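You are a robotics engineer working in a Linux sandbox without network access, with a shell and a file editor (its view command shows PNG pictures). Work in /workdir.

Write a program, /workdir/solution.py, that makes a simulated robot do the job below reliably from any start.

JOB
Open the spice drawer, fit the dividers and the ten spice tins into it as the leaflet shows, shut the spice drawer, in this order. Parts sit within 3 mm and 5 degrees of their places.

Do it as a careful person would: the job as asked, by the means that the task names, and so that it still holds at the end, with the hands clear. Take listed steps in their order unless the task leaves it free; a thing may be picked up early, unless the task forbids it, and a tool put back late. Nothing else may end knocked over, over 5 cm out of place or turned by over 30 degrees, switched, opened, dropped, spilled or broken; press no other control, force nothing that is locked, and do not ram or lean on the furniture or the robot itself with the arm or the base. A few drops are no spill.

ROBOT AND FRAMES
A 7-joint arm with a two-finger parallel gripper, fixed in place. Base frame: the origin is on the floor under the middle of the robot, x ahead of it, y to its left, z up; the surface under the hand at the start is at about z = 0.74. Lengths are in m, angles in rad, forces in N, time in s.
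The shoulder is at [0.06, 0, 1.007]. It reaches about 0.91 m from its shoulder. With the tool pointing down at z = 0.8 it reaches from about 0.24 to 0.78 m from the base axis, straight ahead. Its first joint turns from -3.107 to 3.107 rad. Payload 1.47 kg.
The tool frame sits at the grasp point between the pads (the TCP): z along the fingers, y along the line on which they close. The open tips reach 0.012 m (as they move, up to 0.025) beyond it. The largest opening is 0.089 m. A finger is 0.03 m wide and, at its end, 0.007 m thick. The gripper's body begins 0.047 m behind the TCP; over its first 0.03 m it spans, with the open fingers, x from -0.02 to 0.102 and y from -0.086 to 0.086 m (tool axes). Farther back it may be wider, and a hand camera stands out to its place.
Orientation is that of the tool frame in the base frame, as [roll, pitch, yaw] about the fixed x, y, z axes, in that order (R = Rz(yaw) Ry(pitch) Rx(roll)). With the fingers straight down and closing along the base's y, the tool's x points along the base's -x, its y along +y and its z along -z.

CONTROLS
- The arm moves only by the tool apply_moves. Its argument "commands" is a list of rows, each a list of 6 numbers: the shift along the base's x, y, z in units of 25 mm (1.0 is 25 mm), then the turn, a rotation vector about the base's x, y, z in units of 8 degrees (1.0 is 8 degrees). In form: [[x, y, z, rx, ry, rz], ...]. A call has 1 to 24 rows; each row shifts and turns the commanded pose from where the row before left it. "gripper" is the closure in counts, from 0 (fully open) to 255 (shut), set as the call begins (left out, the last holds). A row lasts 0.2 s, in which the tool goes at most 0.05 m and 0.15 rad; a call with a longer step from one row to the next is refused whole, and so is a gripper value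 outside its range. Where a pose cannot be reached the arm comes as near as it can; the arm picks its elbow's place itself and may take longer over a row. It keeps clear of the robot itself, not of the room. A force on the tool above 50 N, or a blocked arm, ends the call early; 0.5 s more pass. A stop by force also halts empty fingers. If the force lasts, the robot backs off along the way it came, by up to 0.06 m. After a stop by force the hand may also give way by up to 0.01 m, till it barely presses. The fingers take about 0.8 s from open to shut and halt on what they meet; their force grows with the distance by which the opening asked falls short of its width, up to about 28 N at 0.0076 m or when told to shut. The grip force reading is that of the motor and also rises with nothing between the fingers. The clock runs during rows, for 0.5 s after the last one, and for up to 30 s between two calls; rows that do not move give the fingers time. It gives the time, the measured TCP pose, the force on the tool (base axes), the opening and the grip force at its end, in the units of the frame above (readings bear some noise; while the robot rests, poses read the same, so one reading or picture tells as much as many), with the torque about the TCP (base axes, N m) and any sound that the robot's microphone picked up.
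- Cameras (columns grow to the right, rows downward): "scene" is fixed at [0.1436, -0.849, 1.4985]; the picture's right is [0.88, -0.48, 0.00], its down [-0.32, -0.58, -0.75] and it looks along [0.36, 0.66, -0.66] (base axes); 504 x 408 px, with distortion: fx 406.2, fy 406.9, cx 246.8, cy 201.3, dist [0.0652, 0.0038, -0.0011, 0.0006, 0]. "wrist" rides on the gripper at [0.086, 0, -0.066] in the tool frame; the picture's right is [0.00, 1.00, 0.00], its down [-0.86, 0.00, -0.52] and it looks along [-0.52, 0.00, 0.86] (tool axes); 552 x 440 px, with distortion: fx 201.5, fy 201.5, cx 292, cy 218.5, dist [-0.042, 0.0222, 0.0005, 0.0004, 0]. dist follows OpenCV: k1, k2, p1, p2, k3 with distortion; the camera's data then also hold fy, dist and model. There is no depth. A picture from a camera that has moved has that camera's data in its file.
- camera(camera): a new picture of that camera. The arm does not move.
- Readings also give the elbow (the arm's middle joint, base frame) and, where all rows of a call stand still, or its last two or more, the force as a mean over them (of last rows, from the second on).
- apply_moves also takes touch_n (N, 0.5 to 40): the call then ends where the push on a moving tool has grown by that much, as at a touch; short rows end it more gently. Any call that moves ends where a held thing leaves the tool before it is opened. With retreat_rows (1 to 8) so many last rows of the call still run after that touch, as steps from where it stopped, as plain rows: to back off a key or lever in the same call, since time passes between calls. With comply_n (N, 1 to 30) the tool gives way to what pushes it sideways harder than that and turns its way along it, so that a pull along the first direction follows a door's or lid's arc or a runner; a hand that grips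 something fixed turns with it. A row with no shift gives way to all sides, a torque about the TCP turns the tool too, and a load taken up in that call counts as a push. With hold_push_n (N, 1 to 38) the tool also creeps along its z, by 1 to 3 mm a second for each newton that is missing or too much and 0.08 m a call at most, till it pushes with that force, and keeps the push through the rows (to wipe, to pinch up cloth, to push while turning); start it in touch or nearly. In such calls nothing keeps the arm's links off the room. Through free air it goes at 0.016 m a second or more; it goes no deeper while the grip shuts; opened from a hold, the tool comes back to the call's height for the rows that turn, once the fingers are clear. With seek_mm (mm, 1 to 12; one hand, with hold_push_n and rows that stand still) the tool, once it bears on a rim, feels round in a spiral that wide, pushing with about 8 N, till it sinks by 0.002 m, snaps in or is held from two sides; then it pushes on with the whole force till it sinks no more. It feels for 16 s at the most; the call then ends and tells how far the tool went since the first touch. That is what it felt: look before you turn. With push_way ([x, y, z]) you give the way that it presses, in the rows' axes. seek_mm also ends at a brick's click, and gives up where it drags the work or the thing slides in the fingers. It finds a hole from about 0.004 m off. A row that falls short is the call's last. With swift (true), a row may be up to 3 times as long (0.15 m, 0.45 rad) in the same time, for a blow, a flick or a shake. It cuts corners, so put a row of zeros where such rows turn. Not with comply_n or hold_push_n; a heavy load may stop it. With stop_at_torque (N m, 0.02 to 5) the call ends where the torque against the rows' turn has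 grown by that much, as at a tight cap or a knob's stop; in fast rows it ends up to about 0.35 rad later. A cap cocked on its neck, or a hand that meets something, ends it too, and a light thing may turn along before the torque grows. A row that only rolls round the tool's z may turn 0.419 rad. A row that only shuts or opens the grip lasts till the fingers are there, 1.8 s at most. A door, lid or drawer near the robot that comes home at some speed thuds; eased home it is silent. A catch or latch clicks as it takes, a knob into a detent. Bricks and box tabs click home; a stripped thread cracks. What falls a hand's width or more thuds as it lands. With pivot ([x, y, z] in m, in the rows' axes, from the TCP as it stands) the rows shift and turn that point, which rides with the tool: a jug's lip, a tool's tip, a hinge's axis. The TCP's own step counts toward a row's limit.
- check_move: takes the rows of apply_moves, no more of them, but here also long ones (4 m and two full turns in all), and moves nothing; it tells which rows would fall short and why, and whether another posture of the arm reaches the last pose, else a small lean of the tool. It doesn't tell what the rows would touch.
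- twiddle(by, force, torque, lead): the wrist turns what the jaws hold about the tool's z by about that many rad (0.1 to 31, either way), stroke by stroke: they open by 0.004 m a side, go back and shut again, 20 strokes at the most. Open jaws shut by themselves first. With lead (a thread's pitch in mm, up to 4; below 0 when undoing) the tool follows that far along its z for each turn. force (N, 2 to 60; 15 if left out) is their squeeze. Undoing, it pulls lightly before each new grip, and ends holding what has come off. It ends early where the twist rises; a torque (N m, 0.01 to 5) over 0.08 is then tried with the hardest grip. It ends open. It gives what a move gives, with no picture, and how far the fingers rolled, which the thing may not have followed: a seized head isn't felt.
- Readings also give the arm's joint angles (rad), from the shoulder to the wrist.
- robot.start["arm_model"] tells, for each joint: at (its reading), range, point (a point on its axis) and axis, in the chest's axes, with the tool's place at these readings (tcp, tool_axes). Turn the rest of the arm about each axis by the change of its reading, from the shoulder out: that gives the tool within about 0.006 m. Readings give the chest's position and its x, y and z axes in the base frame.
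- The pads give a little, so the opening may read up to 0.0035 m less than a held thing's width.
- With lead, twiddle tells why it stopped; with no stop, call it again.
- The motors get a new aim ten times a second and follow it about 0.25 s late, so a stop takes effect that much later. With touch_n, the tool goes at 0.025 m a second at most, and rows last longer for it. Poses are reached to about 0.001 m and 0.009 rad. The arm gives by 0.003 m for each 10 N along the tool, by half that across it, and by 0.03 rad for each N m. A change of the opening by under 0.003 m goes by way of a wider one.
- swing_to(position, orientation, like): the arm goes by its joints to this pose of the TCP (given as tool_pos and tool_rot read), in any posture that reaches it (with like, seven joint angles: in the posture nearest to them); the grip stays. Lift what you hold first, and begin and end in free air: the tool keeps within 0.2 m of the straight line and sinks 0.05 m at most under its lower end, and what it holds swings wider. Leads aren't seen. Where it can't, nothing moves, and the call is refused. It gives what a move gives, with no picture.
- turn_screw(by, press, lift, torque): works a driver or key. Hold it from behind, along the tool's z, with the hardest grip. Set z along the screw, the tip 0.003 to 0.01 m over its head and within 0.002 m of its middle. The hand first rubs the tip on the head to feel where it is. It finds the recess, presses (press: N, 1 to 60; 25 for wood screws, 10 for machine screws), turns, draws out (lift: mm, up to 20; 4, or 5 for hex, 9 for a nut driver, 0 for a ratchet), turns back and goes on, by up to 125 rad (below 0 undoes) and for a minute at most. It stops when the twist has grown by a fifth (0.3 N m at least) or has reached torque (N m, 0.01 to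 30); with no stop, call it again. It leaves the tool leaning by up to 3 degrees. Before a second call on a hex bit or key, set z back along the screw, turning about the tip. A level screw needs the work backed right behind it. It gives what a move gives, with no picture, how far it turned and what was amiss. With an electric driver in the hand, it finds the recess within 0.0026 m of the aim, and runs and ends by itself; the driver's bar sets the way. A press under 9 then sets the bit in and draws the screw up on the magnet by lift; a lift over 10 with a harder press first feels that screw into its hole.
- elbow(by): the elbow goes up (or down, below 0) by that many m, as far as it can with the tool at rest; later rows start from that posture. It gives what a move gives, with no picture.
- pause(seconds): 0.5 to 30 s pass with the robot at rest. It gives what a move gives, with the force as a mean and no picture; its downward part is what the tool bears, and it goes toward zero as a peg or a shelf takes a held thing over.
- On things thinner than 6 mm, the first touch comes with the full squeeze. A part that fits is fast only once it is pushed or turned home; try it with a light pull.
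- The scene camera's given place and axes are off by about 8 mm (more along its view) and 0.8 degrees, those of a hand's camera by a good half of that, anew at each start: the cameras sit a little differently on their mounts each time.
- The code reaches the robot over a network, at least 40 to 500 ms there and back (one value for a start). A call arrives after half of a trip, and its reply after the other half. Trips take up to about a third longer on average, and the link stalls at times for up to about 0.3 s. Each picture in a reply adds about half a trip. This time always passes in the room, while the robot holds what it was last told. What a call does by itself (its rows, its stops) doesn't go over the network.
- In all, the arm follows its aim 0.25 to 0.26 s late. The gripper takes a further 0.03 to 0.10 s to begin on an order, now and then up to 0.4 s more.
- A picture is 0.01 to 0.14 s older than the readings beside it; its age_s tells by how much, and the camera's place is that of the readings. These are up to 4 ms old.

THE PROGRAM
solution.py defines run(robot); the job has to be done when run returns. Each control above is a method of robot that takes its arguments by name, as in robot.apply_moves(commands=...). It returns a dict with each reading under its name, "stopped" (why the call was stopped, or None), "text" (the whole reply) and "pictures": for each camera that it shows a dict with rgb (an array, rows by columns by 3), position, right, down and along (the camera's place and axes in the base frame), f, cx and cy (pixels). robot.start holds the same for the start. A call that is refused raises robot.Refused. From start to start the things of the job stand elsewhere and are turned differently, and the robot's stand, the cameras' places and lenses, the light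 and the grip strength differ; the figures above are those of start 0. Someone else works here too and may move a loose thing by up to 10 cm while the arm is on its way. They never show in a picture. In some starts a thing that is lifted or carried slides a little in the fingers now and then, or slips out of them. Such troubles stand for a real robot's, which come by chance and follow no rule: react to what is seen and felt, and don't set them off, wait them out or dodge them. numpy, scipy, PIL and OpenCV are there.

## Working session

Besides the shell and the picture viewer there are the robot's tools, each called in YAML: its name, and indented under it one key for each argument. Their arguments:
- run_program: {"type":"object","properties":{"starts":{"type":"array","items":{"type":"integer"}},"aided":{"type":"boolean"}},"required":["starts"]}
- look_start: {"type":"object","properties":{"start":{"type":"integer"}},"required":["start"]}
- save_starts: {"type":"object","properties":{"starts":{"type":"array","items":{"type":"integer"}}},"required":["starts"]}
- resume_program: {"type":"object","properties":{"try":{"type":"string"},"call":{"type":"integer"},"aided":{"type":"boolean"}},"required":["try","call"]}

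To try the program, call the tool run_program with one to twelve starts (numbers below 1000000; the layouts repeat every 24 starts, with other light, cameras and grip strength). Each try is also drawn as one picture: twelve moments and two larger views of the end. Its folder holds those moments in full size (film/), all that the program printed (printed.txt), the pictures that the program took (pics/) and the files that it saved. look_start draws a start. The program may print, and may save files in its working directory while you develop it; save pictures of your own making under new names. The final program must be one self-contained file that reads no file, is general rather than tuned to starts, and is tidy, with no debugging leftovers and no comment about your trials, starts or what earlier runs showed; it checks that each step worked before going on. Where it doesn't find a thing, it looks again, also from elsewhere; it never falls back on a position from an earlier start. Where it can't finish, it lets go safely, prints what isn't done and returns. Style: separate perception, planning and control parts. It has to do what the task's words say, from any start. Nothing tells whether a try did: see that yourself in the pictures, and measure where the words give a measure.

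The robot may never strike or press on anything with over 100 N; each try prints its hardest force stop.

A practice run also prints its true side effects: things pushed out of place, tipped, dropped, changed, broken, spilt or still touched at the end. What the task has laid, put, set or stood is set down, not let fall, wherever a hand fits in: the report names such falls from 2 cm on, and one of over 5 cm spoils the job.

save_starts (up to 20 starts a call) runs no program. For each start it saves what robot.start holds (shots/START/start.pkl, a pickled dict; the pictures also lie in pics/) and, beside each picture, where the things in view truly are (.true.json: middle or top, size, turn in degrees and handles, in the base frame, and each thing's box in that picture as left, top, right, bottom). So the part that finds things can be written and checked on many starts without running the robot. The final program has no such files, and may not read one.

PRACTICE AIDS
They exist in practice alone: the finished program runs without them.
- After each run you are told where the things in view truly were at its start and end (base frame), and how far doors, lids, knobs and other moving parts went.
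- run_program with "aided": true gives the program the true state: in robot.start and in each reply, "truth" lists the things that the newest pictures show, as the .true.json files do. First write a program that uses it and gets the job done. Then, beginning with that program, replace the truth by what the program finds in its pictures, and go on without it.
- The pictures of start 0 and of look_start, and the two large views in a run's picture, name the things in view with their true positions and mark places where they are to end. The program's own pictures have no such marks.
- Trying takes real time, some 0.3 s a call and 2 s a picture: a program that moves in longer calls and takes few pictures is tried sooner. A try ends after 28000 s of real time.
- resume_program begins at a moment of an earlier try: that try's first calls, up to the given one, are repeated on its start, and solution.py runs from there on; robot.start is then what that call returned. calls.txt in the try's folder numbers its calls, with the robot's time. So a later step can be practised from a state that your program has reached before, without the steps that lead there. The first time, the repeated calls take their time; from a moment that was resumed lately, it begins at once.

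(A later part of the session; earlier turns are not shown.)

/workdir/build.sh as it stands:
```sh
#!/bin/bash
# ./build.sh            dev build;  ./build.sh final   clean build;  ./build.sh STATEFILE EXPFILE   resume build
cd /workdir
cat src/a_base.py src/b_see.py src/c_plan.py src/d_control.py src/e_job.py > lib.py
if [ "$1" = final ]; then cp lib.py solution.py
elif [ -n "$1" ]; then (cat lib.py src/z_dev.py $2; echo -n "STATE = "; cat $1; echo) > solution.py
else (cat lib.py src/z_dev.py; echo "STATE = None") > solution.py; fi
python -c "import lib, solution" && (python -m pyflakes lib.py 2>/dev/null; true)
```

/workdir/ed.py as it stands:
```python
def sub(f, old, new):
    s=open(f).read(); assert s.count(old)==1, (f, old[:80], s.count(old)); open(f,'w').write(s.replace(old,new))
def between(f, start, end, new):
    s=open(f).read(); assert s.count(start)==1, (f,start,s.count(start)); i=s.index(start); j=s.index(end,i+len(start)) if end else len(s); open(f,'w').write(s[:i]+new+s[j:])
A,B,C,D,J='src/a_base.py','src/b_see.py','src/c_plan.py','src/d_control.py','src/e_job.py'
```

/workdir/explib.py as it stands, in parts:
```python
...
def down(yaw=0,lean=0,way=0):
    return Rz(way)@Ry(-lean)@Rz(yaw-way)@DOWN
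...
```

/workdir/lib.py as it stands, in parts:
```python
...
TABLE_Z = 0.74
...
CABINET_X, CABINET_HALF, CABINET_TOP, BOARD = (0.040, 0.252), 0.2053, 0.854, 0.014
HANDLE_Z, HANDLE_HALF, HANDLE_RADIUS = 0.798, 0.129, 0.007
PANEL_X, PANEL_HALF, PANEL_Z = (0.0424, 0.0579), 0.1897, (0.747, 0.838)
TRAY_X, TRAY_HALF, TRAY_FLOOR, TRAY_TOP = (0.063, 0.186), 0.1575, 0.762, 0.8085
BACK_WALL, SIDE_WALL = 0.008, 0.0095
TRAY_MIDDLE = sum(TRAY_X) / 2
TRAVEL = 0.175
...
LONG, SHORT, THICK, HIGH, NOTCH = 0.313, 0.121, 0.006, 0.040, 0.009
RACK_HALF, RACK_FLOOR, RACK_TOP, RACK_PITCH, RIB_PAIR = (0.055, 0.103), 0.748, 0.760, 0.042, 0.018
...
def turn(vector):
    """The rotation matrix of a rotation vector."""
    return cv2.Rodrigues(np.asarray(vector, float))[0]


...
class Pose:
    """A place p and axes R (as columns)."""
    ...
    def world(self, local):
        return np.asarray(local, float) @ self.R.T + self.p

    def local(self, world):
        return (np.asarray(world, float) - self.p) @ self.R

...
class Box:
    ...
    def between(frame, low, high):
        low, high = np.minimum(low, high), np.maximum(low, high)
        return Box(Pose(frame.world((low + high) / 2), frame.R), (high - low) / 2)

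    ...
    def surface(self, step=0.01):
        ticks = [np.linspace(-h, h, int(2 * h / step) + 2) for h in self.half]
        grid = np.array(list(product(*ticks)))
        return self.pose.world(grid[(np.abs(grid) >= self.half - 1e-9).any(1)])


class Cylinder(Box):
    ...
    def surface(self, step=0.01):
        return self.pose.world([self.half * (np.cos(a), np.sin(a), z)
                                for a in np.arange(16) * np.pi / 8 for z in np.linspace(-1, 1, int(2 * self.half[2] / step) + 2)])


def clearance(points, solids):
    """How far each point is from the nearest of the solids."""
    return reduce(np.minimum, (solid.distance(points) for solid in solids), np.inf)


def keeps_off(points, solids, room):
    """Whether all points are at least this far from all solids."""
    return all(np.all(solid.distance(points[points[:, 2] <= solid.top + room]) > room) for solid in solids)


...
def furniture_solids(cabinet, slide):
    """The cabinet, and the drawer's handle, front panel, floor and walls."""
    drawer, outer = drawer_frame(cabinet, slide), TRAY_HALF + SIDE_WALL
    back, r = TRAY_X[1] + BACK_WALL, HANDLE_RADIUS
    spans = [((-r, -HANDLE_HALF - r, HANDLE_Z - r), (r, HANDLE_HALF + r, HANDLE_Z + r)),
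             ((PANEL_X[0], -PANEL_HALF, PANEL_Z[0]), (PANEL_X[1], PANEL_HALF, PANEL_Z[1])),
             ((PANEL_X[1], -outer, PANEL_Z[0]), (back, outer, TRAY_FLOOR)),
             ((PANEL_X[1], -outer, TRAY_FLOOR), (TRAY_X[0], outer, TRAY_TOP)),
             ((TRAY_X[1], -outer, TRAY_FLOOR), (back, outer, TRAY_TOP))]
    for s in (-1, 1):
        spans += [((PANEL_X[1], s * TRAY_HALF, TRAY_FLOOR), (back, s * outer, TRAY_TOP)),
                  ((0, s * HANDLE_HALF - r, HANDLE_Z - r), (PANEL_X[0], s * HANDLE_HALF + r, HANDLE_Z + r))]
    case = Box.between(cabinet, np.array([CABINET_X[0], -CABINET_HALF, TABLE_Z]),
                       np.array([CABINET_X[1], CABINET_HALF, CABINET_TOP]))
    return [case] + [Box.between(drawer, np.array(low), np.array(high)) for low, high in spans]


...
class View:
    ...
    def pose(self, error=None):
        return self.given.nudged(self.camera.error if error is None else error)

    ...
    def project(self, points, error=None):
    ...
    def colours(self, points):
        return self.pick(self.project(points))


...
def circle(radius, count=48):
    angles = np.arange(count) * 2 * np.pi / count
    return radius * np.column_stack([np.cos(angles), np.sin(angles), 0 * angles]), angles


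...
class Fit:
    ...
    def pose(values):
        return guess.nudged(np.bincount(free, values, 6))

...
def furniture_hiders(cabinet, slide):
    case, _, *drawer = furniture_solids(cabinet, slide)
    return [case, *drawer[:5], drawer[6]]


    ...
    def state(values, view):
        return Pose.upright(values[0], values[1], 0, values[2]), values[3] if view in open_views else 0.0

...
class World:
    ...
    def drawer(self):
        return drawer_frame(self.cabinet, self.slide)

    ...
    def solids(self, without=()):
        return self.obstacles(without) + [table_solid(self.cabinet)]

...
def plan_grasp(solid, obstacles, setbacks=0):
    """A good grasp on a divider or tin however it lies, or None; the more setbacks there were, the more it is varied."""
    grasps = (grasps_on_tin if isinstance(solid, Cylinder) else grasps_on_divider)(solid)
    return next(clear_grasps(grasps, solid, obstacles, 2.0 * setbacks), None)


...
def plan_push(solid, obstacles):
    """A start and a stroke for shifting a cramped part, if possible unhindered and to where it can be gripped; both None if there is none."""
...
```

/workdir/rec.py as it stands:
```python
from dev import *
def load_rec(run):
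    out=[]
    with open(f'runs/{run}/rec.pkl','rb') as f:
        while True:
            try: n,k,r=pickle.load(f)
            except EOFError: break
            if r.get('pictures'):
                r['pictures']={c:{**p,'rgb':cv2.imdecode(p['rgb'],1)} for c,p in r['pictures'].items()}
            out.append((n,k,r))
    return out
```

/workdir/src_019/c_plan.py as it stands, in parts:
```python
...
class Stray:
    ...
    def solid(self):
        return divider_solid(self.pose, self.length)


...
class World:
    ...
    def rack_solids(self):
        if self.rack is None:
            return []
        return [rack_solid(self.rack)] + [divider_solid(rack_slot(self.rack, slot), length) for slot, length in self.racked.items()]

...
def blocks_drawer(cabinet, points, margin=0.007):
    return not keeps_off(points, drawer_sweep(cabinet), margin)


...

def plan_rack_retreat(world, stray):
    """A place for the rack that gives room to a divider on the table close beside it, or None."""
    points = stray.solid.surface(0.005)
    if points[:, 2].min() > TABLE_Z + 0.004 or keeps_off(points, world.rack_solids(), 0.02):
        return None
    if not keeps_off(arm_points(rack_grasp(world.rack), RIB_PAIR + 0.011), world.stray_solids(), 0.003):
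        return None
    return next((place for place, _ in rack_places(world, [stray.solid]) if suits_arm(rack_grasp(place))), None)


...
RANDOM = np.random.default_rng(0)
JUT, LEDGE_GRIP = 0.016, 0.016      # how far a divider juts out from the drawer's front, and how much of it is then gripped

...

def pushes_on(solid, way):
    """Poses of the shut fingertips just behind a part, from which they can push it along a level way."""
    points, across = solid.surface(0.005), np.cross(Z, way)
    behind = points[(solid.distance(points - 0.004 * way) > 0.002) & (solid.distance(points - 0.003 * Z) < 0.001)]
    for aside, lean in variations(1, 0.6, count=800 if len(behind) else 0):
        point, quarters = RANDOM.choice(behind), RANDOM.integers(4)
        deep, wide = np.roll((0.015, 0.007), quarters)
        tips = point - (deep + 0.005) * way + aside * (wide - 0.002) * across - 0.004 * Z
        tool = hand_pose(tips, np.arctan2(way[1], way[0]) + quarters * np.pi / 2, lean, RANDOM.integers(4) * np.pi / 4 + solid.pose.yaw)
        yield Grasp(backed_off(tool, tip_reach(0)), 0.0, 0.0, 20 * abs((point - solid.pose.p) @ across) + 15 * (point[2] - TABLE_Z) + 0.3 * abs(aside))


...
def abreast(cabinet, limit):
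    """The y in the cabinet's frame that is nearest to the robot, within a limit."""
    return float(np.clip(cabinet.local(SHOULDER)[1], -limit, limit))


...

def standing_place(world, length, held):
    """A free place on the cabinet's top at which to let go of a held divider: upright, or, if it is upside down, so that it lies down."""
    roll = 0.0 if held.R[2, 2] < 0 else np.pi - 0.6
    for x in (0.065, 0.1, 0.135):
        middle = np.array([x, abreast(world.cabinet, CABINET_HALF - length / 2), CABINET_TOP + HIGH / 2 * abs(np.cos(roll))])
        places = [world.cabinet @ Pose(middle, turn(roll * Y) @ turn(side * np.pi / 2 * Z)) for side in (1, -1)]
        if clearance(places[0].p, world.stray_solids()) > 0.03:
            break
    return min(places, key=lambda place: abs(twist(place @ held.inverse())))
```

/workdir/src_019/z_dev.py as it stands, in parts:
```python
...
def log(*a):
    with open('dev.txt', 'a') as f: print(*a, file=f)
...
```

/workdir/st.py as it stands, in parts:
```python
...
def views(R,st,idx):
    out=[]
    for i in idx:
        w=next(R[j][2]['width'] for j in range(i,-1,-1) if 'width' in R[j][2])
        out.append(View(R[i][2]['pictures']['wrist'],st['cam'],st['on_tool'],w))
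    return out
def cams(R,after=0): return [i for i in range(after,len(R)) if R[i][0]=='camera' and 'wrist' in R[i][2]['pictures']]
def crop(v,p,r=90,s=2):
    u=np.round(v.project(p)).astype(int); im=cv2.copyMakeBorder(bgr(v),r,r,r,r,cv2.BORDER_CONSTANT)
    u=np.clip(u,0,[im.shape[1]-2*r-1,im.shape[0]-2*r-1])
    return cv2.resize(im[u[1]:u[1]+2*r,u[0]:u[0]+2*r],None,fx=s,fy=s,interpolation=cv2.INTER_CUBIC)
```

```bash
cd /workdir; for f in $(grep -L "DROP at" runs/01[2-8]*/dev.txt); do echo "$f $(grep -c 'leave_slipped' $f) $(grep -c '= locate_fallen_divider' $f) $(grep -c '> insert_divider' $f) $(grep -c '= locate_fallen_tin' $f)"; done; grep -l "DROP at" runs/01[2-8]*/dev.txt | sed 's/_.*//' | uniq -c; for f in runs/016*/calls.txt; do echo $f $(wc -l < $f); done; sed -n 215,253p src/a_base.py
```

```text
runs/012_start118/dev.txt 0 0 5 0
runs/012_start24/dev.txt 0 0 5 0
runs/012_start28/dev.txt 0 0 5 0
runs/012_start30/dev.txt 0 0 5 0
runs/012_start32/dev.txt 0 0 5 0
runs/012_start33/dev.txt 0 0 1 0
runs/012_start35/dev.txt 0 0 1 0
runs/012_start37/dev.txt 0 0 0 0
runs/012_start39/dev.txt 0 0 5 0
runs/012_start42/dev.txt 0 0 1 0
runs/012_start44/dev.txt 0 0 0 0
runs/012_start47/dev.txt 0 0 5 0
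runs/017_start132/dev.txt 2 0 5 0
runs/017_start133/dev.txt 0 0 5 0
runs/017_start134/dev.txt 4 0 5 0
runs/017_start135/dev.txt 0 0 5 0
runs/017_start136/dev.txt 0 0 5 0
runs/017_start137/dev.txt 0 0 5 0
runs/017_start138/dev.txt 0 0 5 0
runs/017_start139/dev.txt 0 0 5 0
runs/017_start140/dev.txt 2 6 6 0
runs/017_start141/dev.txt 0 0 0 25
runs/017_start142/dev.txt 2 0 0 22
runs/017_start143/dev.txt 4 0 5 0
runs/018_start141/dev.txt 2 0 5 0
runs/018_start142/dev.txt 4 0 5 0
runs/018_start144/dev.txt 6 0 5 0
runs/018_start145/dev.txt 0 0 5 0
runs/018_start146/dev.txt 2 0 5 0
runs/018_start147/dev.txt 0 0 5 0
runs/018_start148/dev.txt 0 18 3 0
runs/018_start149/dev.txt 0 0 5 0
runs/018_start150/dev.txt 4 4 6 0
runs/018_start151/dev.txt 6 0 5 0
runs/018_start152/dev.txt 12 1 5 0
runs/018_start153/dev.txt 0 0 5 2
     12 runs/013
     12 runs/014
     12 runs/015
runs/016_start120/calls.txt 440
runs/016_start121/calls.txt 440
runs/016_start122/calls.txt 434
runs/016_start123/calls.txt 447
runs/016_start124/calls.txt 413
runs/016_start125/calls.txt 434
runs/016_start126/calls.txt 444
runs/016_start127/calls.txt 416
runs/016_start128/calls.txt 538
runs/016_start129/calls.txt 457
runs/016_start130/calls.txt 424
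runs/016_start131/calls.txt 562
    return all(np.all(solid.distance(points[points[:, 2] <= solid.top + room]) > room) for solid in solids)


def tin_solid(pose):
    return Cylinder(pose, (TIN_RADIUS, TIN_RADIUS, TIN_HEIGHT / 2))


def divider_solid(pose, length):
    return Box(pose, (length / 2, THICK / 2, HIGH / 2))


def tip_reach(opening):
    """How far the fingertips stand out beyond the TCP; they swing on a parallelogram."""
    return np.sqrt(0.055 ** 2 - (opening / 2 - 0.009) ** 2) - 0.030


def finger_solids(tool, opening):
    """Boxes that enclose the pads, the fingers' backs, their joints and their links."""
    gap, tip = opening / 2, tip_reach(opening)
    spans = [((-0.015, gap, tip - 0.014), (0.015, gap + 0.007, tip)),
             ((-0.015, gap, tip - 0.056), (0.015, gap + 0.014, tip - 0.014)),
             ((-0.018, gap + 0.005, tip - 0.056), (0.018, gap + 0.023, tip - 0.038)),
             ((-0.018, gap * 0.6 + 0.005, -0.060), (0.018, gap + 0.033, tip - 0.050)),
             ((-0.018, gap * 0.6 + 0.005, -0.075), (0.018, gap * 0.6 + 0.060, tip - 0.060))]
    return [Box.between(tool, np.multiply(low, (1, s, 1)), np.multiply(high, (1, s, 1))) for low, high in spans for s in (-1, 1)]


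def hand_solids(tool, opening):
    """The fingers, the gripper's body and its camera."""
    spans = [((-0.022, -0.062, -0.080), (0.022, 0.062, -0.047)),
             ((-0.040, -0.060, -0.150), (0.040, 0.060, -0.077)),
             ((0.020, -0.030, -0.095), (0.103, 0.030, -0.047))]
    return finger_solids(tool, opening) + [Box.between(tool, np.array(low), np.array(high)) for low, high in spans]


def drawer_frame(cabinet, slide):
    return cabinet.shifted(-slide * cabinet.R[:, 0])
```

```bash
cd /workdir; awk '/> fit_divider 4/{p=1} p' runs/019_start157/dev.txt | sed -n 22,110p | grep -A12 "= plan_grasp" | cut -c1-250 | head -60; python - <<'EOF'
from st import *
import lib
R=load_rec('019_start157'); s=state('019_start157',470); w=s['w']
idx=[i for i in cams(R,455) if i<480][-3:]; print(idx)
vs=views(R,s,idx)
p=w.strays[0].pose.p
print(np.round(w.rack.local(p),4), np.round(w.cabinet.local(p),4))
cv2.imwrite('/tmp/v.png', np.hstack([crop(v,p,90,3) for v in vs]))
EOF
```

```text
      = plan_grasp w40 o56 P[435.6 342.6 793.1]y-2.7 in part [ 0.  24.5  4.3] lean [-8.8 -1.2  0. ] cost 0.60 (3.5s)
      > right_divider SP[436.1 338.2 768.7]y-2.7 . #432
        > grip_fallen . . #432
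          > reach_in . #432
            > go_home  #432
              #433 t1209 to [ 327.   135.9 1040. ] err [-0.3 -1.9  0.5] [-0.  -0.   0.1] F[-0.1, 0.1, 0.5] T[-0.06, -0.01, 0.02] w35.7 q3 0.58 q7 -0.94 
            #435 t1216 to [434.3 351.7 852.4] err [-0.9  0.4  4.5] [-0.1 -0.1 -0. ] F[-0.1, -0.4, 0.6] T[0.02, 0.03, 0.0] w55.6 q3 0.22 q7 1.00 
            #436 t1218 to [435.  346.4 817.8] err [ 0.6 -1.1 -3.3] [-0.2 -0.1 -0.1] F[-0.6, -1.3, 0.1] T[0.02, 0.01, 0.0] w55.6 q3 0.20 q7 1.02 
            #437 t1220 to [435.  346.4 817.8] err [ 0.2  0.3 -2.1] [-0.2 -0.2 -0. ] F[-0.3, -0.1, -0.9] T[0.03, -0.01, 0.01] w55.6 q3 0.20 q7 1.02 
            #438 t1223 to [435.7 341.3 785.2] err [-0.9  2.5 10. ] [-0.2 -0.2 -0. ] F[-0.8, 1.1, 0.9] T[-0.04, 0.01, -0.02] w55.2 q3 0.20 q7 1.03 STOP row 9: the force on the tool changed by
          < reach_in False
          #439 t1226 to [434.1 352.3 854.6] err [0.2 0.2 0.1] [-0.1 -0.2 -0. ] F[0.1, -0.4, -0.3] T[-0.02, 0.0, -0.02] w55.5 q3 0.22 q7 1.00 
    > find_stray SP[436.1 338.2 768.7]y-2.7 #439
--
      = plan_grasp w40 o50 P[423.1 340.9 792.3]y-6.9 in part [-9.8 24.7  2.5] lean [-10.8  -2.2   0. ] cost 0.52 (3.5s)
      > right_divider SP[433.7 334.7 768.5]y-6.9 . #449
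        > grip_fallen . . #449
          > reach_in . #449
            #450 t1264 to [420.8 352.1 851.1] err [ 1.8 -2.5  1.7] [-0.  -0.1 -0. ] F[0.5, 0.4, -0.2] T[-0.03, -0.02, 0.0] w50.1 q3 0.35 q7 1.16 
            #451 t1266 to [422.2 345.6 816.8] err [-0.6  0.3 -1.9] [-0.1 -0.   0. ] F[-0.7, 0.3, 0.6] T[-0.01, 0.0, -0.01] w50.1 q3 0.33 q7 1.20 
            #452 t1269 to [423.4 339.4 784.4] err [-1.6  3.1 10.9] [-0.1 -0.2  0.1] F[1.0, 1.0, 0.9] T[-0.03, -0.01, 0.05] w49.7 q3 0.32 q7 1.21 STOP row 9: the force on the tool changed by
          < reach_in False
          #453 t1272 to [420.2 353.1 854.4] err [-1.  -0.   0.9] [-0.1 -0.1  0. ] F[-0.5, -0.3, 0.6] T[0.01, 0.0, 0.01] w49.9 q3 0.35 q7 1.17 
    > find_stray SP[433.7 334.7 768.5]y-6.9 #453
      > look_at_rack  #453
        #454 t1274 to [454.7 455.6 877. ] err [ 0.8 -2.   1. ] [ 0.1 -0.1  0. ] F[-0.11, 0.04, 0.06] T[-0.01, 0.01, 0.01] w28.8 q3 0.39 q7 1.05 
        > spot_rack . P[454.7 455.6   0. ]y-3.1 #455
--
      = plan_grasp w40 o50 P[433.6 339.8 793.2]y-6.1 in part [  0.  -24.7   3. ] lean [-11.2  -1.5   0. ] cost 0.51 (3.4s)
      > right_divider SP[434.2 334.7 768.9]y173.9 . #463
        > grip_fallen . . #463
          > reach_in . #463
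            #464 t1310 to [432.  351.5 852. ] err [ 0.8 -0.3  2. ] [-0.1  0.1  0.1] F[-1.3, 0.1, -0.3] T[-0.01, 0.0, 0.01] w49.7 q3 0.45 q7 1.16 
            #465 t1313 to [432.9 344.7 817.7] err [ 0.6  0.  -0.4] [-0.1  0.2  0.1] F[-0.1, -0.8, 1.1] T[0.01, 0.0, 0.0] w49.7 q3 0.43 q7 1.18 
            #466 t1315 to [433.8 338.3 785.3] err [ 0.7  2.9 17.4] [-0.1  0.1  0.1] F[-0.1, -0.2, 1.2] T[-0.05, 0.01, -0.02] w49.7 q3 0.45 q7 1.21 STOP row 7: the force on the tool changed by
          < reach_in False
          #467 t1317 to [432.  353.2 861.4] err [-0.5 -1.8 -0.6] [-0.1  0.1  0.1] F[-0.1, -0.1, -0.4] T[0.02, -0.01, 0.01] w49.7 q3 0.48 q7 1.16 
    > find_stray SP[434.2 334.7 768.9]y173.9 #467
      > look_at_rack  #467
        #468 t1320 to [453.8 443.2 877. ] err [-0.8  1.1  0.7] [-0.1 -0.1 -0.1] F[0.03, 0.83, 0.08] T[-0.02, 0.03, -0.01] w28.9 q3 0.52 q7 1.08 
        > spot_rack . P[453.8 443.2   0. ]y-2.6 #469
[473, 475, 477]
[-0.01 -0.11  0.77] [-0.07  0.2   0.77]
```

View /tmp/v.png

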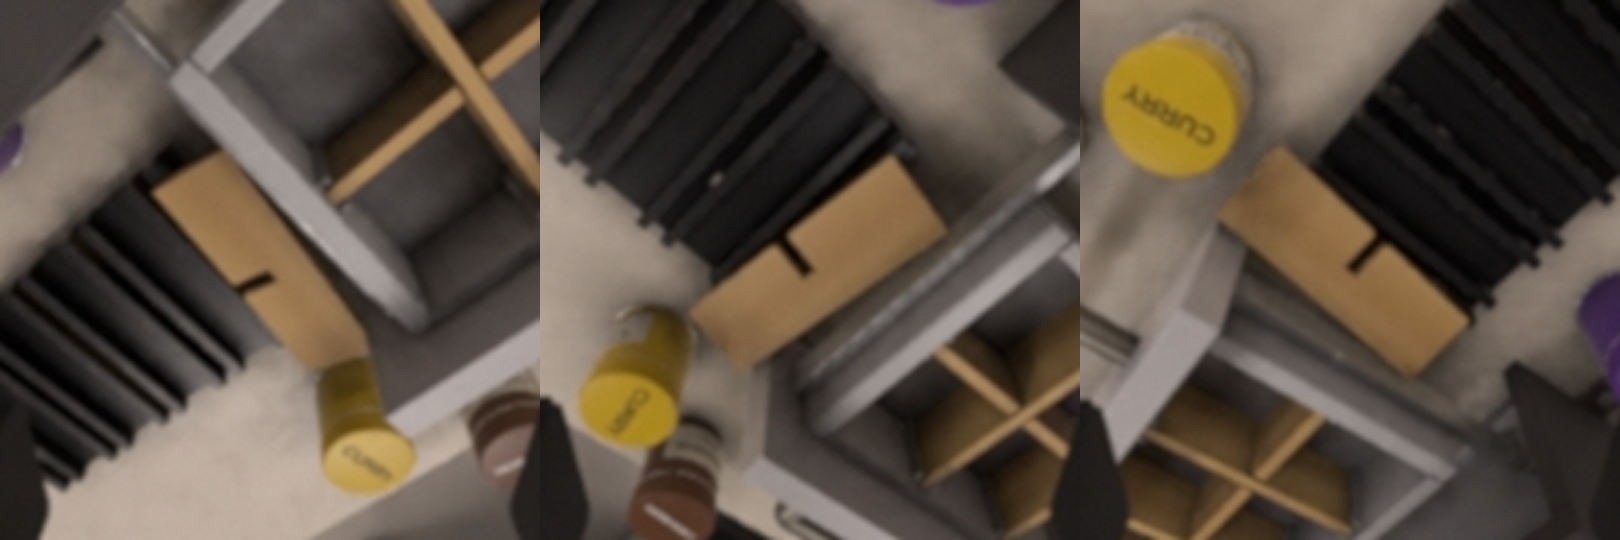

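```bash
cd /workdir; cat > /tmp/run1.py <<'EOF'
import sys; sys.path.insert(0,'/workdir')
from st import *
import lib
R=load_rec('019_start159'); s=state('019_start159',530); w=s['w']
idx=[i for i in cams(R,521) if i<533][-3:]; print(idx, w.slide)
vs=views(R,s,idx)
c=w.drawer.world((0.13,0.175,0.78))
out=[]
for v in vs:
    r,sc=85,5
    im=crop(v,c,r,sc); u0=np.round(v.project(c))
    im2=im.copy()
    def seg(a,b,col):
        P=w.drawer.world(np.linspace(a,b,20)); U=(v.project(P)-u0+r+0.5)*sc-0.5
        for q in U: cv2.circle(im2,tuple(np.round(q).astype(int)),1,col,-1)
    for y,z,col in ((0.167,0.8085,(0,0,255)),(0.167,0.747,(0,255,0)),(0.185,0.772,(255,255,0))):
        seg((0.058,y,z),(0.194,y,z),col)
    g=lambda im:(255*(im/255.)**0.55).astype(np.uint8)
    out.append(np.vstack([g(im),g(im2)]))
    print(np.round(w.drawer.local(v.eye),3))
cv2.imwrite('/tmp/v.png', cv2.resize(np.hstack(out),None,fx=0.75,fy=0.75,interpolation=cv2.INTER_AREA))
EOF
python /tmp/run1.py
```

```text
[528, 530, 532] 0.16920368449691775
[0.22 0.27 0.98]
[0.05 0.34 0.98]
[ 0.16 -0.    1.04]
```

View /tmp/v.png

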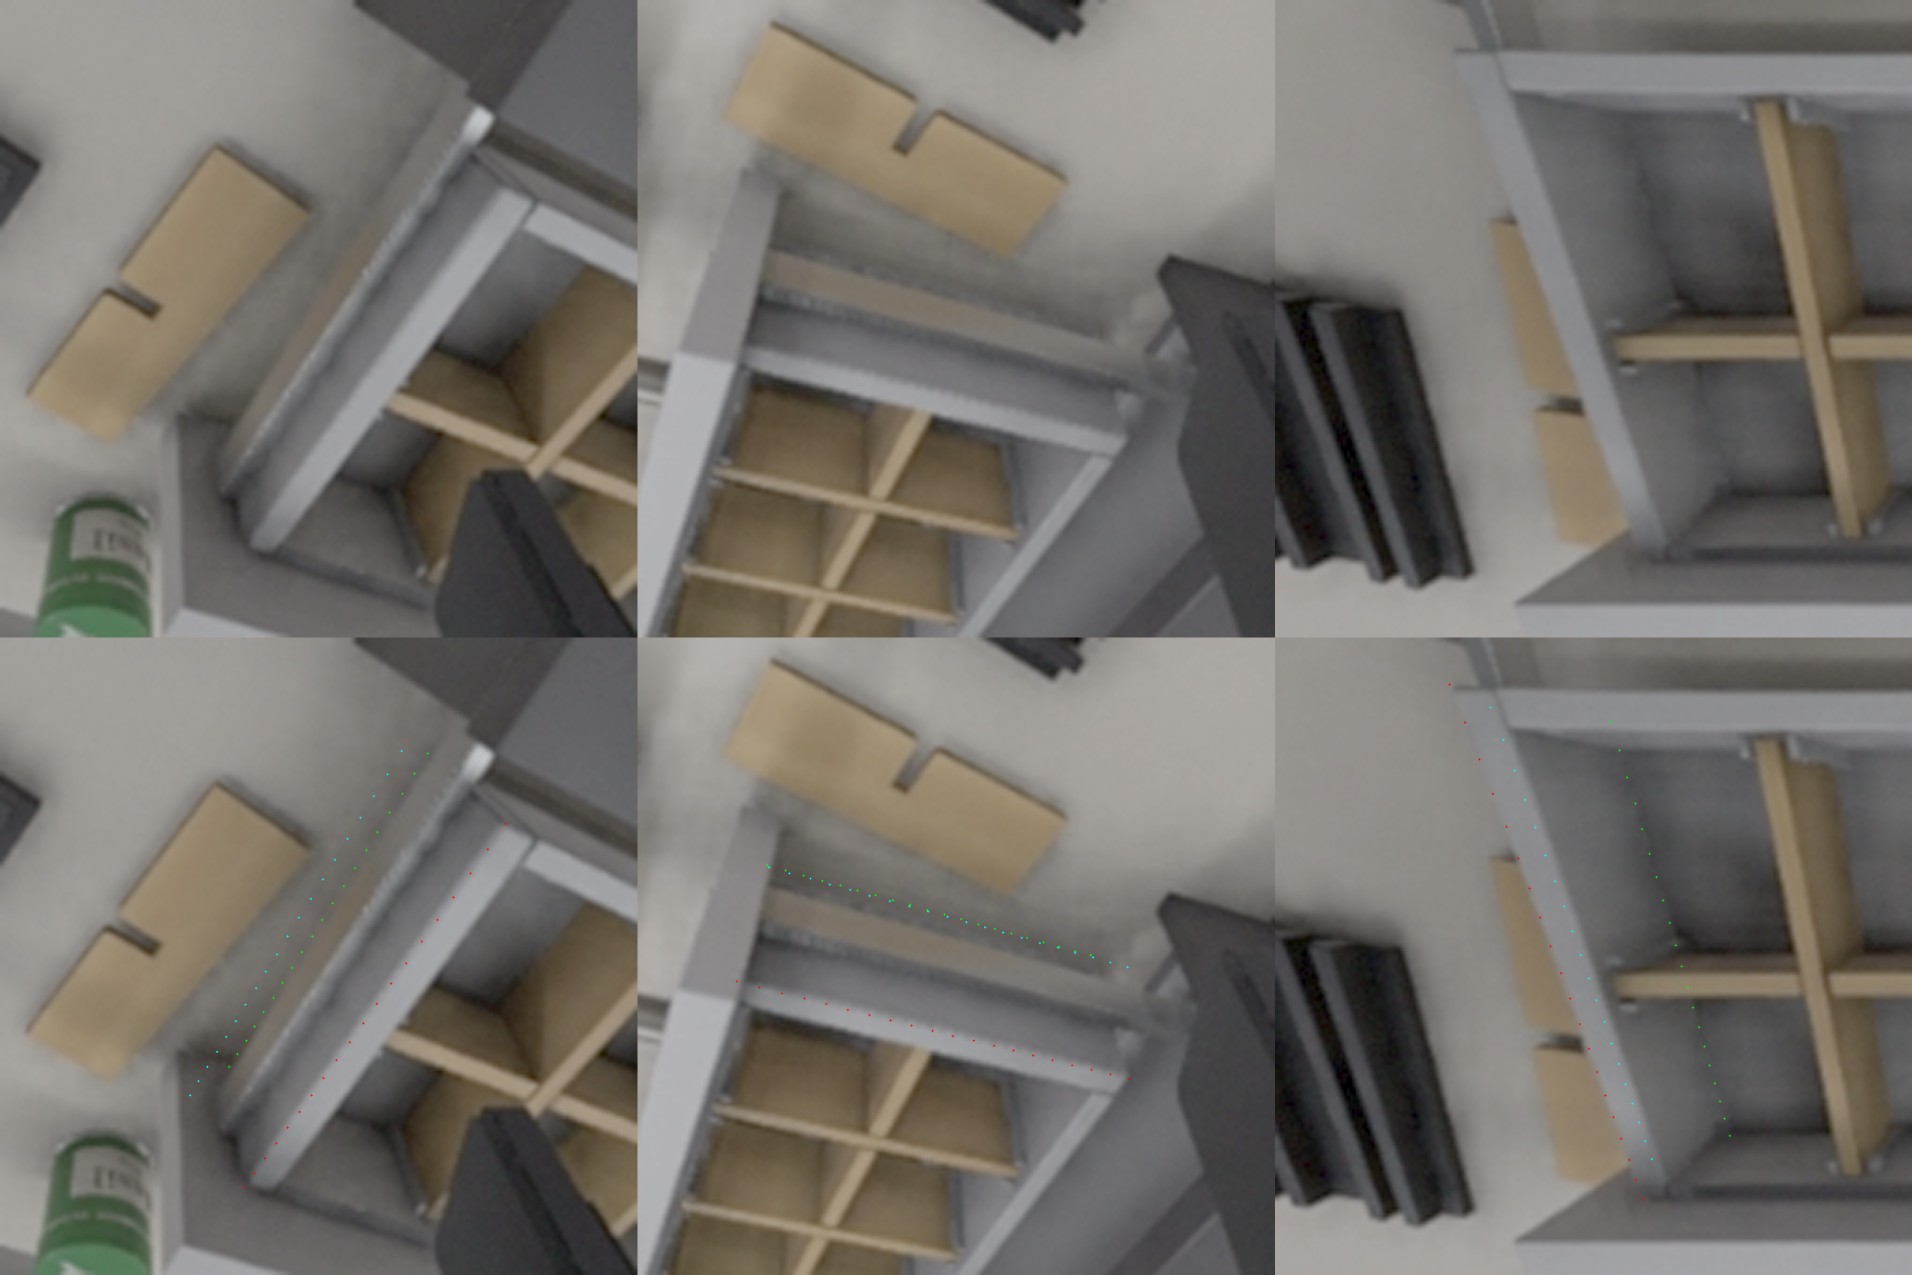

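```bash
cd /workdir; grep -n "furniture_solids" src/*.py; cat > /tmp/e1.py <<'EOF'
from ed import *
sub(A, "BACK_WALL, SIDE_WALL = 0.008, 0.0095\n", "BACK_WALL, SIDE_WALL, RUNNER, RUNNER_Z = 0.008, 0.0095, 0.006, (0.762, 0.789)\n")
sub(A, '''    """The cabinet, and the drawer's handle, front panel, floor and walls."""''', '''    """The cabinet, and the drawer's handle, front panel, floor, walls, the handle's legs and the runners."""''')
between(A, "    for s in (-1, 1):\n        spans += [((PANEL_X[1], s * TRAY_HALF", "    case = Box.between(cabinet", '''    spans += [((PANEL_X[1], s * TRAY_HALF, TRAY_FLOOR), (back, s * outer, TRAY_TOP)) for s in (-1, 1)]
    spans += [((0, s * HANDLE_HALF - r, HANDLE_Z - r), (PANEL_X[0], s * HANDLE_HALF + r, HANDLE_Z + r)) for s in (-1, 1)]
    spans += [((PANEL_X[1], s * outer, RUNNER_Z[0]), (CABINET_X[0] + TRAVEL, s * (outer + RUNNER), RUNNER_Z[1])) for s in (-1, 1)]
''')
sub(B, '''    case, _, *drawer = furniture_solids(cabinet, slide)
    return [case, *drawer[:5], drawer[6]]''', '''    case, _, *drawer = furniture_solids(cabinet, slide)
    return [case, *drawer[:6]]''')
EOF
python /tmp/e1.py; ./build.sh; cat > /tmp/t2.py <<'EOF'
import sys,time; sys.path.insert(0,'/workdir')
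from st import *
from lib import *
for run,n in (('019_start155',470),('019_start155',520),('019_start156',520),('019_start157',432),('019_start157',470),('019_start157',600),('019_start159',530)):
    w=state(run,n)['w']; s=w.strays[0]
    g=plan_grasp(s.solid,w.solids([s]))
    g2=plan_grasp(s.solid,replace(w,slide=0.02).solids([s]))
    print(run,n,np.round(w.cabinet.local(s.pose.p),3).tolist(), g and (g.width,round(g.cost,2)), g2 and (g2.width,round(g2.cost,2)), plan_push(s.solid,w.solids([s]))[1])
EOF
python /tmp/t2.py
```

```text
src/a_base.py:254:def furniture_solids(cabinet, slide):
src/b_see.py:336:    case, _, *drawer = furniture_solids(cabinet, slide)
src/b_see.py:388:    solids = furniture_solids(cabinet, slide)
src/c_plan.py:55:        greys, woods = [rack, *furniture_solids(self.cabinet, self.slide)], racked + self.fitted_solids() + self.stray_solids([part])
src/c_plan.py:61:        return (furniture_solids(self.cabinet, self.slide) + surroundings(self.cabinet) + self.rack_solids()
019_start155 470 [-0.076, 0.217, 0.741] None (0.04, np.float64(0.3)) None
019_start155 520 [-0.062, 0.217, 0.741] None (0.04, np.float64(0.4)) None
019_start156 520 [-0.067, 0.22, 0.741] None (0.04, np.float64(0.36)) None
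019_start157 432 [-0.07, 0.208, 0.769] (0.04, np.float64(0.56)) (0.04, np.float64(0.6)) [-0.03  0.    0.  ]
019_start157 470 [-0.072, 0.205, 0.769] (0.04, np.float64(0.57)) (0.04, np.float64(0.57)) [-0.05  0.01  0.  ]
019_start157 600 [-0.072, 0.205, 0.768] (0.04, np.float64(0.39)) (0.04, np.float64(0.5)) [-0.   -0.03  0.  ]
019_start159 530 [-0.075, 0.213, 0.742] None (0.04, np.float64(0.32)) None
```

```bash
cd /workdir; cat > /tmp/run2.py <<'EOF'
import sys; sys.path.insert(0,'/workdir')
from st import *
import lib
rows=[]
for run,n,a,b in (('019_start159',530,521,533),('019_start156',520,512,522),('019_start155',470,464,472)):
    R=load_rec(run); s=state(run,n); w=s['w']
    idx=[i for i in cams(R,a) if i<b+1][-3:]
    for v in views(R,s,idx):
        e=w.drawer.local(v.eye)
        if e[1]<0.17: continue
        # profile on the plane y = 0.167, by z
        zs=np.arange(0.70,0.83,0.0005); xs=np.linspace(0.08,0.17,30)
        P=np.array([[(x,0.167,z) for x in xs] for z in zs])
        c=np.median(v.colours(w.drawer.world(P.reshape(-1,3))).reshape(len(zs),len(xs),3),1)
        g=np.abs(np.gradient(np.log(c.clip(3)),axis=0)).sum(1)
        pk=[(round(zs[k],4),round(g[k],2)) for k in range(2,len(zs)-2) if g[k]==g[max(k-4,0):k+5].max() and g[k]>0.03]
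        print(run,np.round(e,4).tolist(),[(float(a),float(b)) for a,b in pk])
        rows.append(np.repeat(c[None],50,0))
im=np.vstack(rows); im=(255*(im/255.).clip(0,1)**0.55).astype(np.uint8)
cv2.imwrite('/tmp/v.png', cv2.resize(im[...,::-1],None,fx=5,fy=1))
EOF
python /tmp/run2.py
```

```text
019_start159 [0.2182, 0.2694, 0.9794] [(0.751, 0.05000000074505806), (0.7695, 0.17000000178813934), (0.7785, 0.14000000059604645), (0.787, 0.07999999821186066), (0.794, 0.03999999910593033), (0.807, 0.18000000715255737), (0.823, 0.6000000238418579)]
019_start159 [0.0507, 0.3408, 0.9794] [(0.7125, 0.03999999910593033), (0.724, 0.03999999910593033), (0.7385, 0.03999999910593033), (0.7455, 0.05999999865889549), (0.7525, 0.03999999910593033), (0.7595, 0.12999999523162842), (0.7785, 0.1899999976158142), (0.783, 0.07000000029802322), (0.787, 0.11999999731779099), (0.8065, 0.1899999976158142), (0.8175, 0.7400000095367432), (0.8225, 0.17000000178813934)]
019_start156 [0.2242, 0.2994, 0.9929] [(0.727, 0.029999999329447746), (0.7525, 0.05000000074505806), (0.772, 0.10000000149011612), (0.7835, 0.14000000059604645), (0.789, 0.07000000029802322), (0.8065, 0.14000000059604645), (0.822, 0.49000000953674316)]
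019_start156 [0.0413, 0.3424, 0.9773] [(0.723, 0.05000000074505806), (0.7255, 0.05000000074505806), (0.7445, 0.05000000074505806), (0.753, 0.03999999910593033), (0.7595, 0.09000000357627869), (0.7795, 0.12999999523162842), (0.788, 0.10000000149011612), (0.806, 0.12999999523162842), (0.818, 0.5299999713897705), (0.8245, 0.11999999731779099)]
019_start155 [0.2171, 0.2782, 0.9764] [(0.7535, 0.05999999865889549), (0.7705, 0.1899999976158142), (0.7755, 0.10000000149011612), (0.7815, 0.15000000596046448), (0.786, 0.10000000149011612), (0.8055, 0.15000000596046448), (0.8215, 0.75), (0.8285, 0.029999999329447746)]
019_start155 [0.047, 0.3399, 0.9775] [(0.723, 0.03999999910593033), (0.7405, 0.03999999910593033), (0.7455, 0.05000000074505806), (0.754, 0.10000000149011612), (0.7595, 0.09000000357627869), (0.779, 0.1899999976158142), (0.787, 0.15000000596046448), (0.8065, 0.12999999523162842), (0.8175, 0.75), (0.8235, 0.18000000715255737)]
```

View /tmp/v.png

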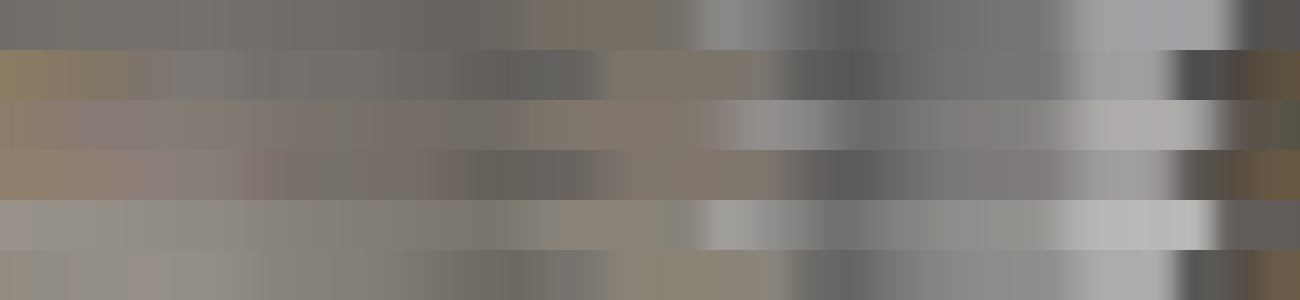

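```bash
cd /workdir; cat > /tmp/e1.py <<'EOF'
from ed import *
sub(A, "0.0095, 0.006, (0.762, 0.789)", "0.0095, 0.011, (0.769, 0.791)")
sub(C, '''def plan_rack_retreat(world, stray):
    """A place for the rack that gives room to a divider on the table close beside it, or None."""
    points = stray.solid.surface(0.005)
    if points[:, 2].min() > TABLE_Z + 0.004 or keeps_off(points, world.rack_solids(), 0.02):
        return None
''', '''def plan_rack_retreat(world, stray):
    """A place for the rack that gives room to a divider close beside it, or None."""
    if keeps_off(stray.solid.surface(0.005), world.rack_solids(), 0.02) or np.all(np.abs(world.rack.local(stray.pose.p)[:2]) < RACK_HALF):
        return None
''')
sub(C, "JUT, LEDGE_GRIP = 0.016, 0.016 ", "AJAR = 0.02                         # how far the drawer stays open when it is pushed in to make room\nJUT, LEDGE_GRIP = 0.016, 0.016 ")
sub(C, '''def pushes_on(solid, way):''', '''def is_cramped_by_drawer(world, stray):
    """Whether a divider lies flat beside the drawer, which can pass over it, and could be gripped but for that."""
    points = stray.solid.surface()
    return (points[:, 2].max() < TABLE_Z + THICK + 0.003 and blocks_drawer(world.cabinet, points, 0.05)
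            and plan_grasp(stray.solid, replace(world, slide=AJAR).solids([stray])) is not None)


def pushes_on(solid, way):''')
between(C, 'def standing_place(world, length, held):', '        if clearance(places[0].p', '''def resting_place(world, length, held):
    """A free place on the cabinet's top at which to let go of a held divider: upright if it is held so, else so that it lies down."""
    flat = abs(held.R[2, 1]) > abs(held.R[2, 2])
    roll = -np.sign(held.R[2, 1]) * np.pi / 2 if flat else 0.0 if held.R[2, 2] < 0 else np.pi - 0.6
    for x in (0.065, 0.1, 0.135):
        middle = np.array([x, abreast(world.cabinet, CABINET_HALF - length / 2), CABINET_TOP + max(HIGH * abs(np.cos(roll)), THICK) / 2])
        places = [world.cabinet @ Pose(middle, turn(side * np.pi / 2 * Z) @ turn(roll * X)) if flat else world.cabinet @ Pose(middle, turn(roll * Y) @ turn(side * np.pi / 2 * Z)) for side in (1, -1)]
''')
EOF
python /tmp/e1.py; sed -n '/^def resting_place/,$p' src/c_plan.py; sed -n '/^def ledge_place/,/^def ledge_grasp/p' src/c_plan.py
```

```text
def resting_place(world, length, held):
    """A free place on the cabinet's top at which to let go of a held divider: upright if it is held so, else so that it lies down."""
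    flat = abs(held.R[2, 1]) > abs(held.R[2, 2])
    roll = -np.sign(held.R[2, 1]) * np.pi / 2 if flat else 0.0 if held.R[2, 2] < 0 else np.pi - 0.6
    for x in (0.065, 0.1, 0.135):
        middle = np.array([x, abreast(world.cabinet, CABINET_HALF - length / 2), CABINET_TOP + max(HIGH * abs(np.cos(roll)), THICK) / 2])
        places = [world.cabinet @ Pose(middle, turn(side * np.pi / 2 * Z) @ turn(roll * X)) if flat else world.cabinet @ Pose(middle, turn(roll * Y) @ turn(side * np.pi / 2 * Z)) for side in (1, -1)]
        if clearance(places[0].p, world.stray_solids()) > 0.03:
            break
    return min(places, key=lambda place: abs(twist(place @ held.inverse())))
def ledge_place(world, length, held):
    """A divider that is held flat, laid along the top of the drawer's front with its upper edge jutting over the tray."""
    normal = -np.sign(held.R[2, 1]) * Z
    middle = (PANEL_X[1] + JUT - HIGH / 2, abreast(world.cabinet, PANEL_HALF - length / 2), PANEL_Z[1] + THICK / 2)
    return world.drawer @ Pose(np.array(middle), np.column_stack([np.cross(normal, X), normal, X]))


def ledge_grasp(world, place):
```

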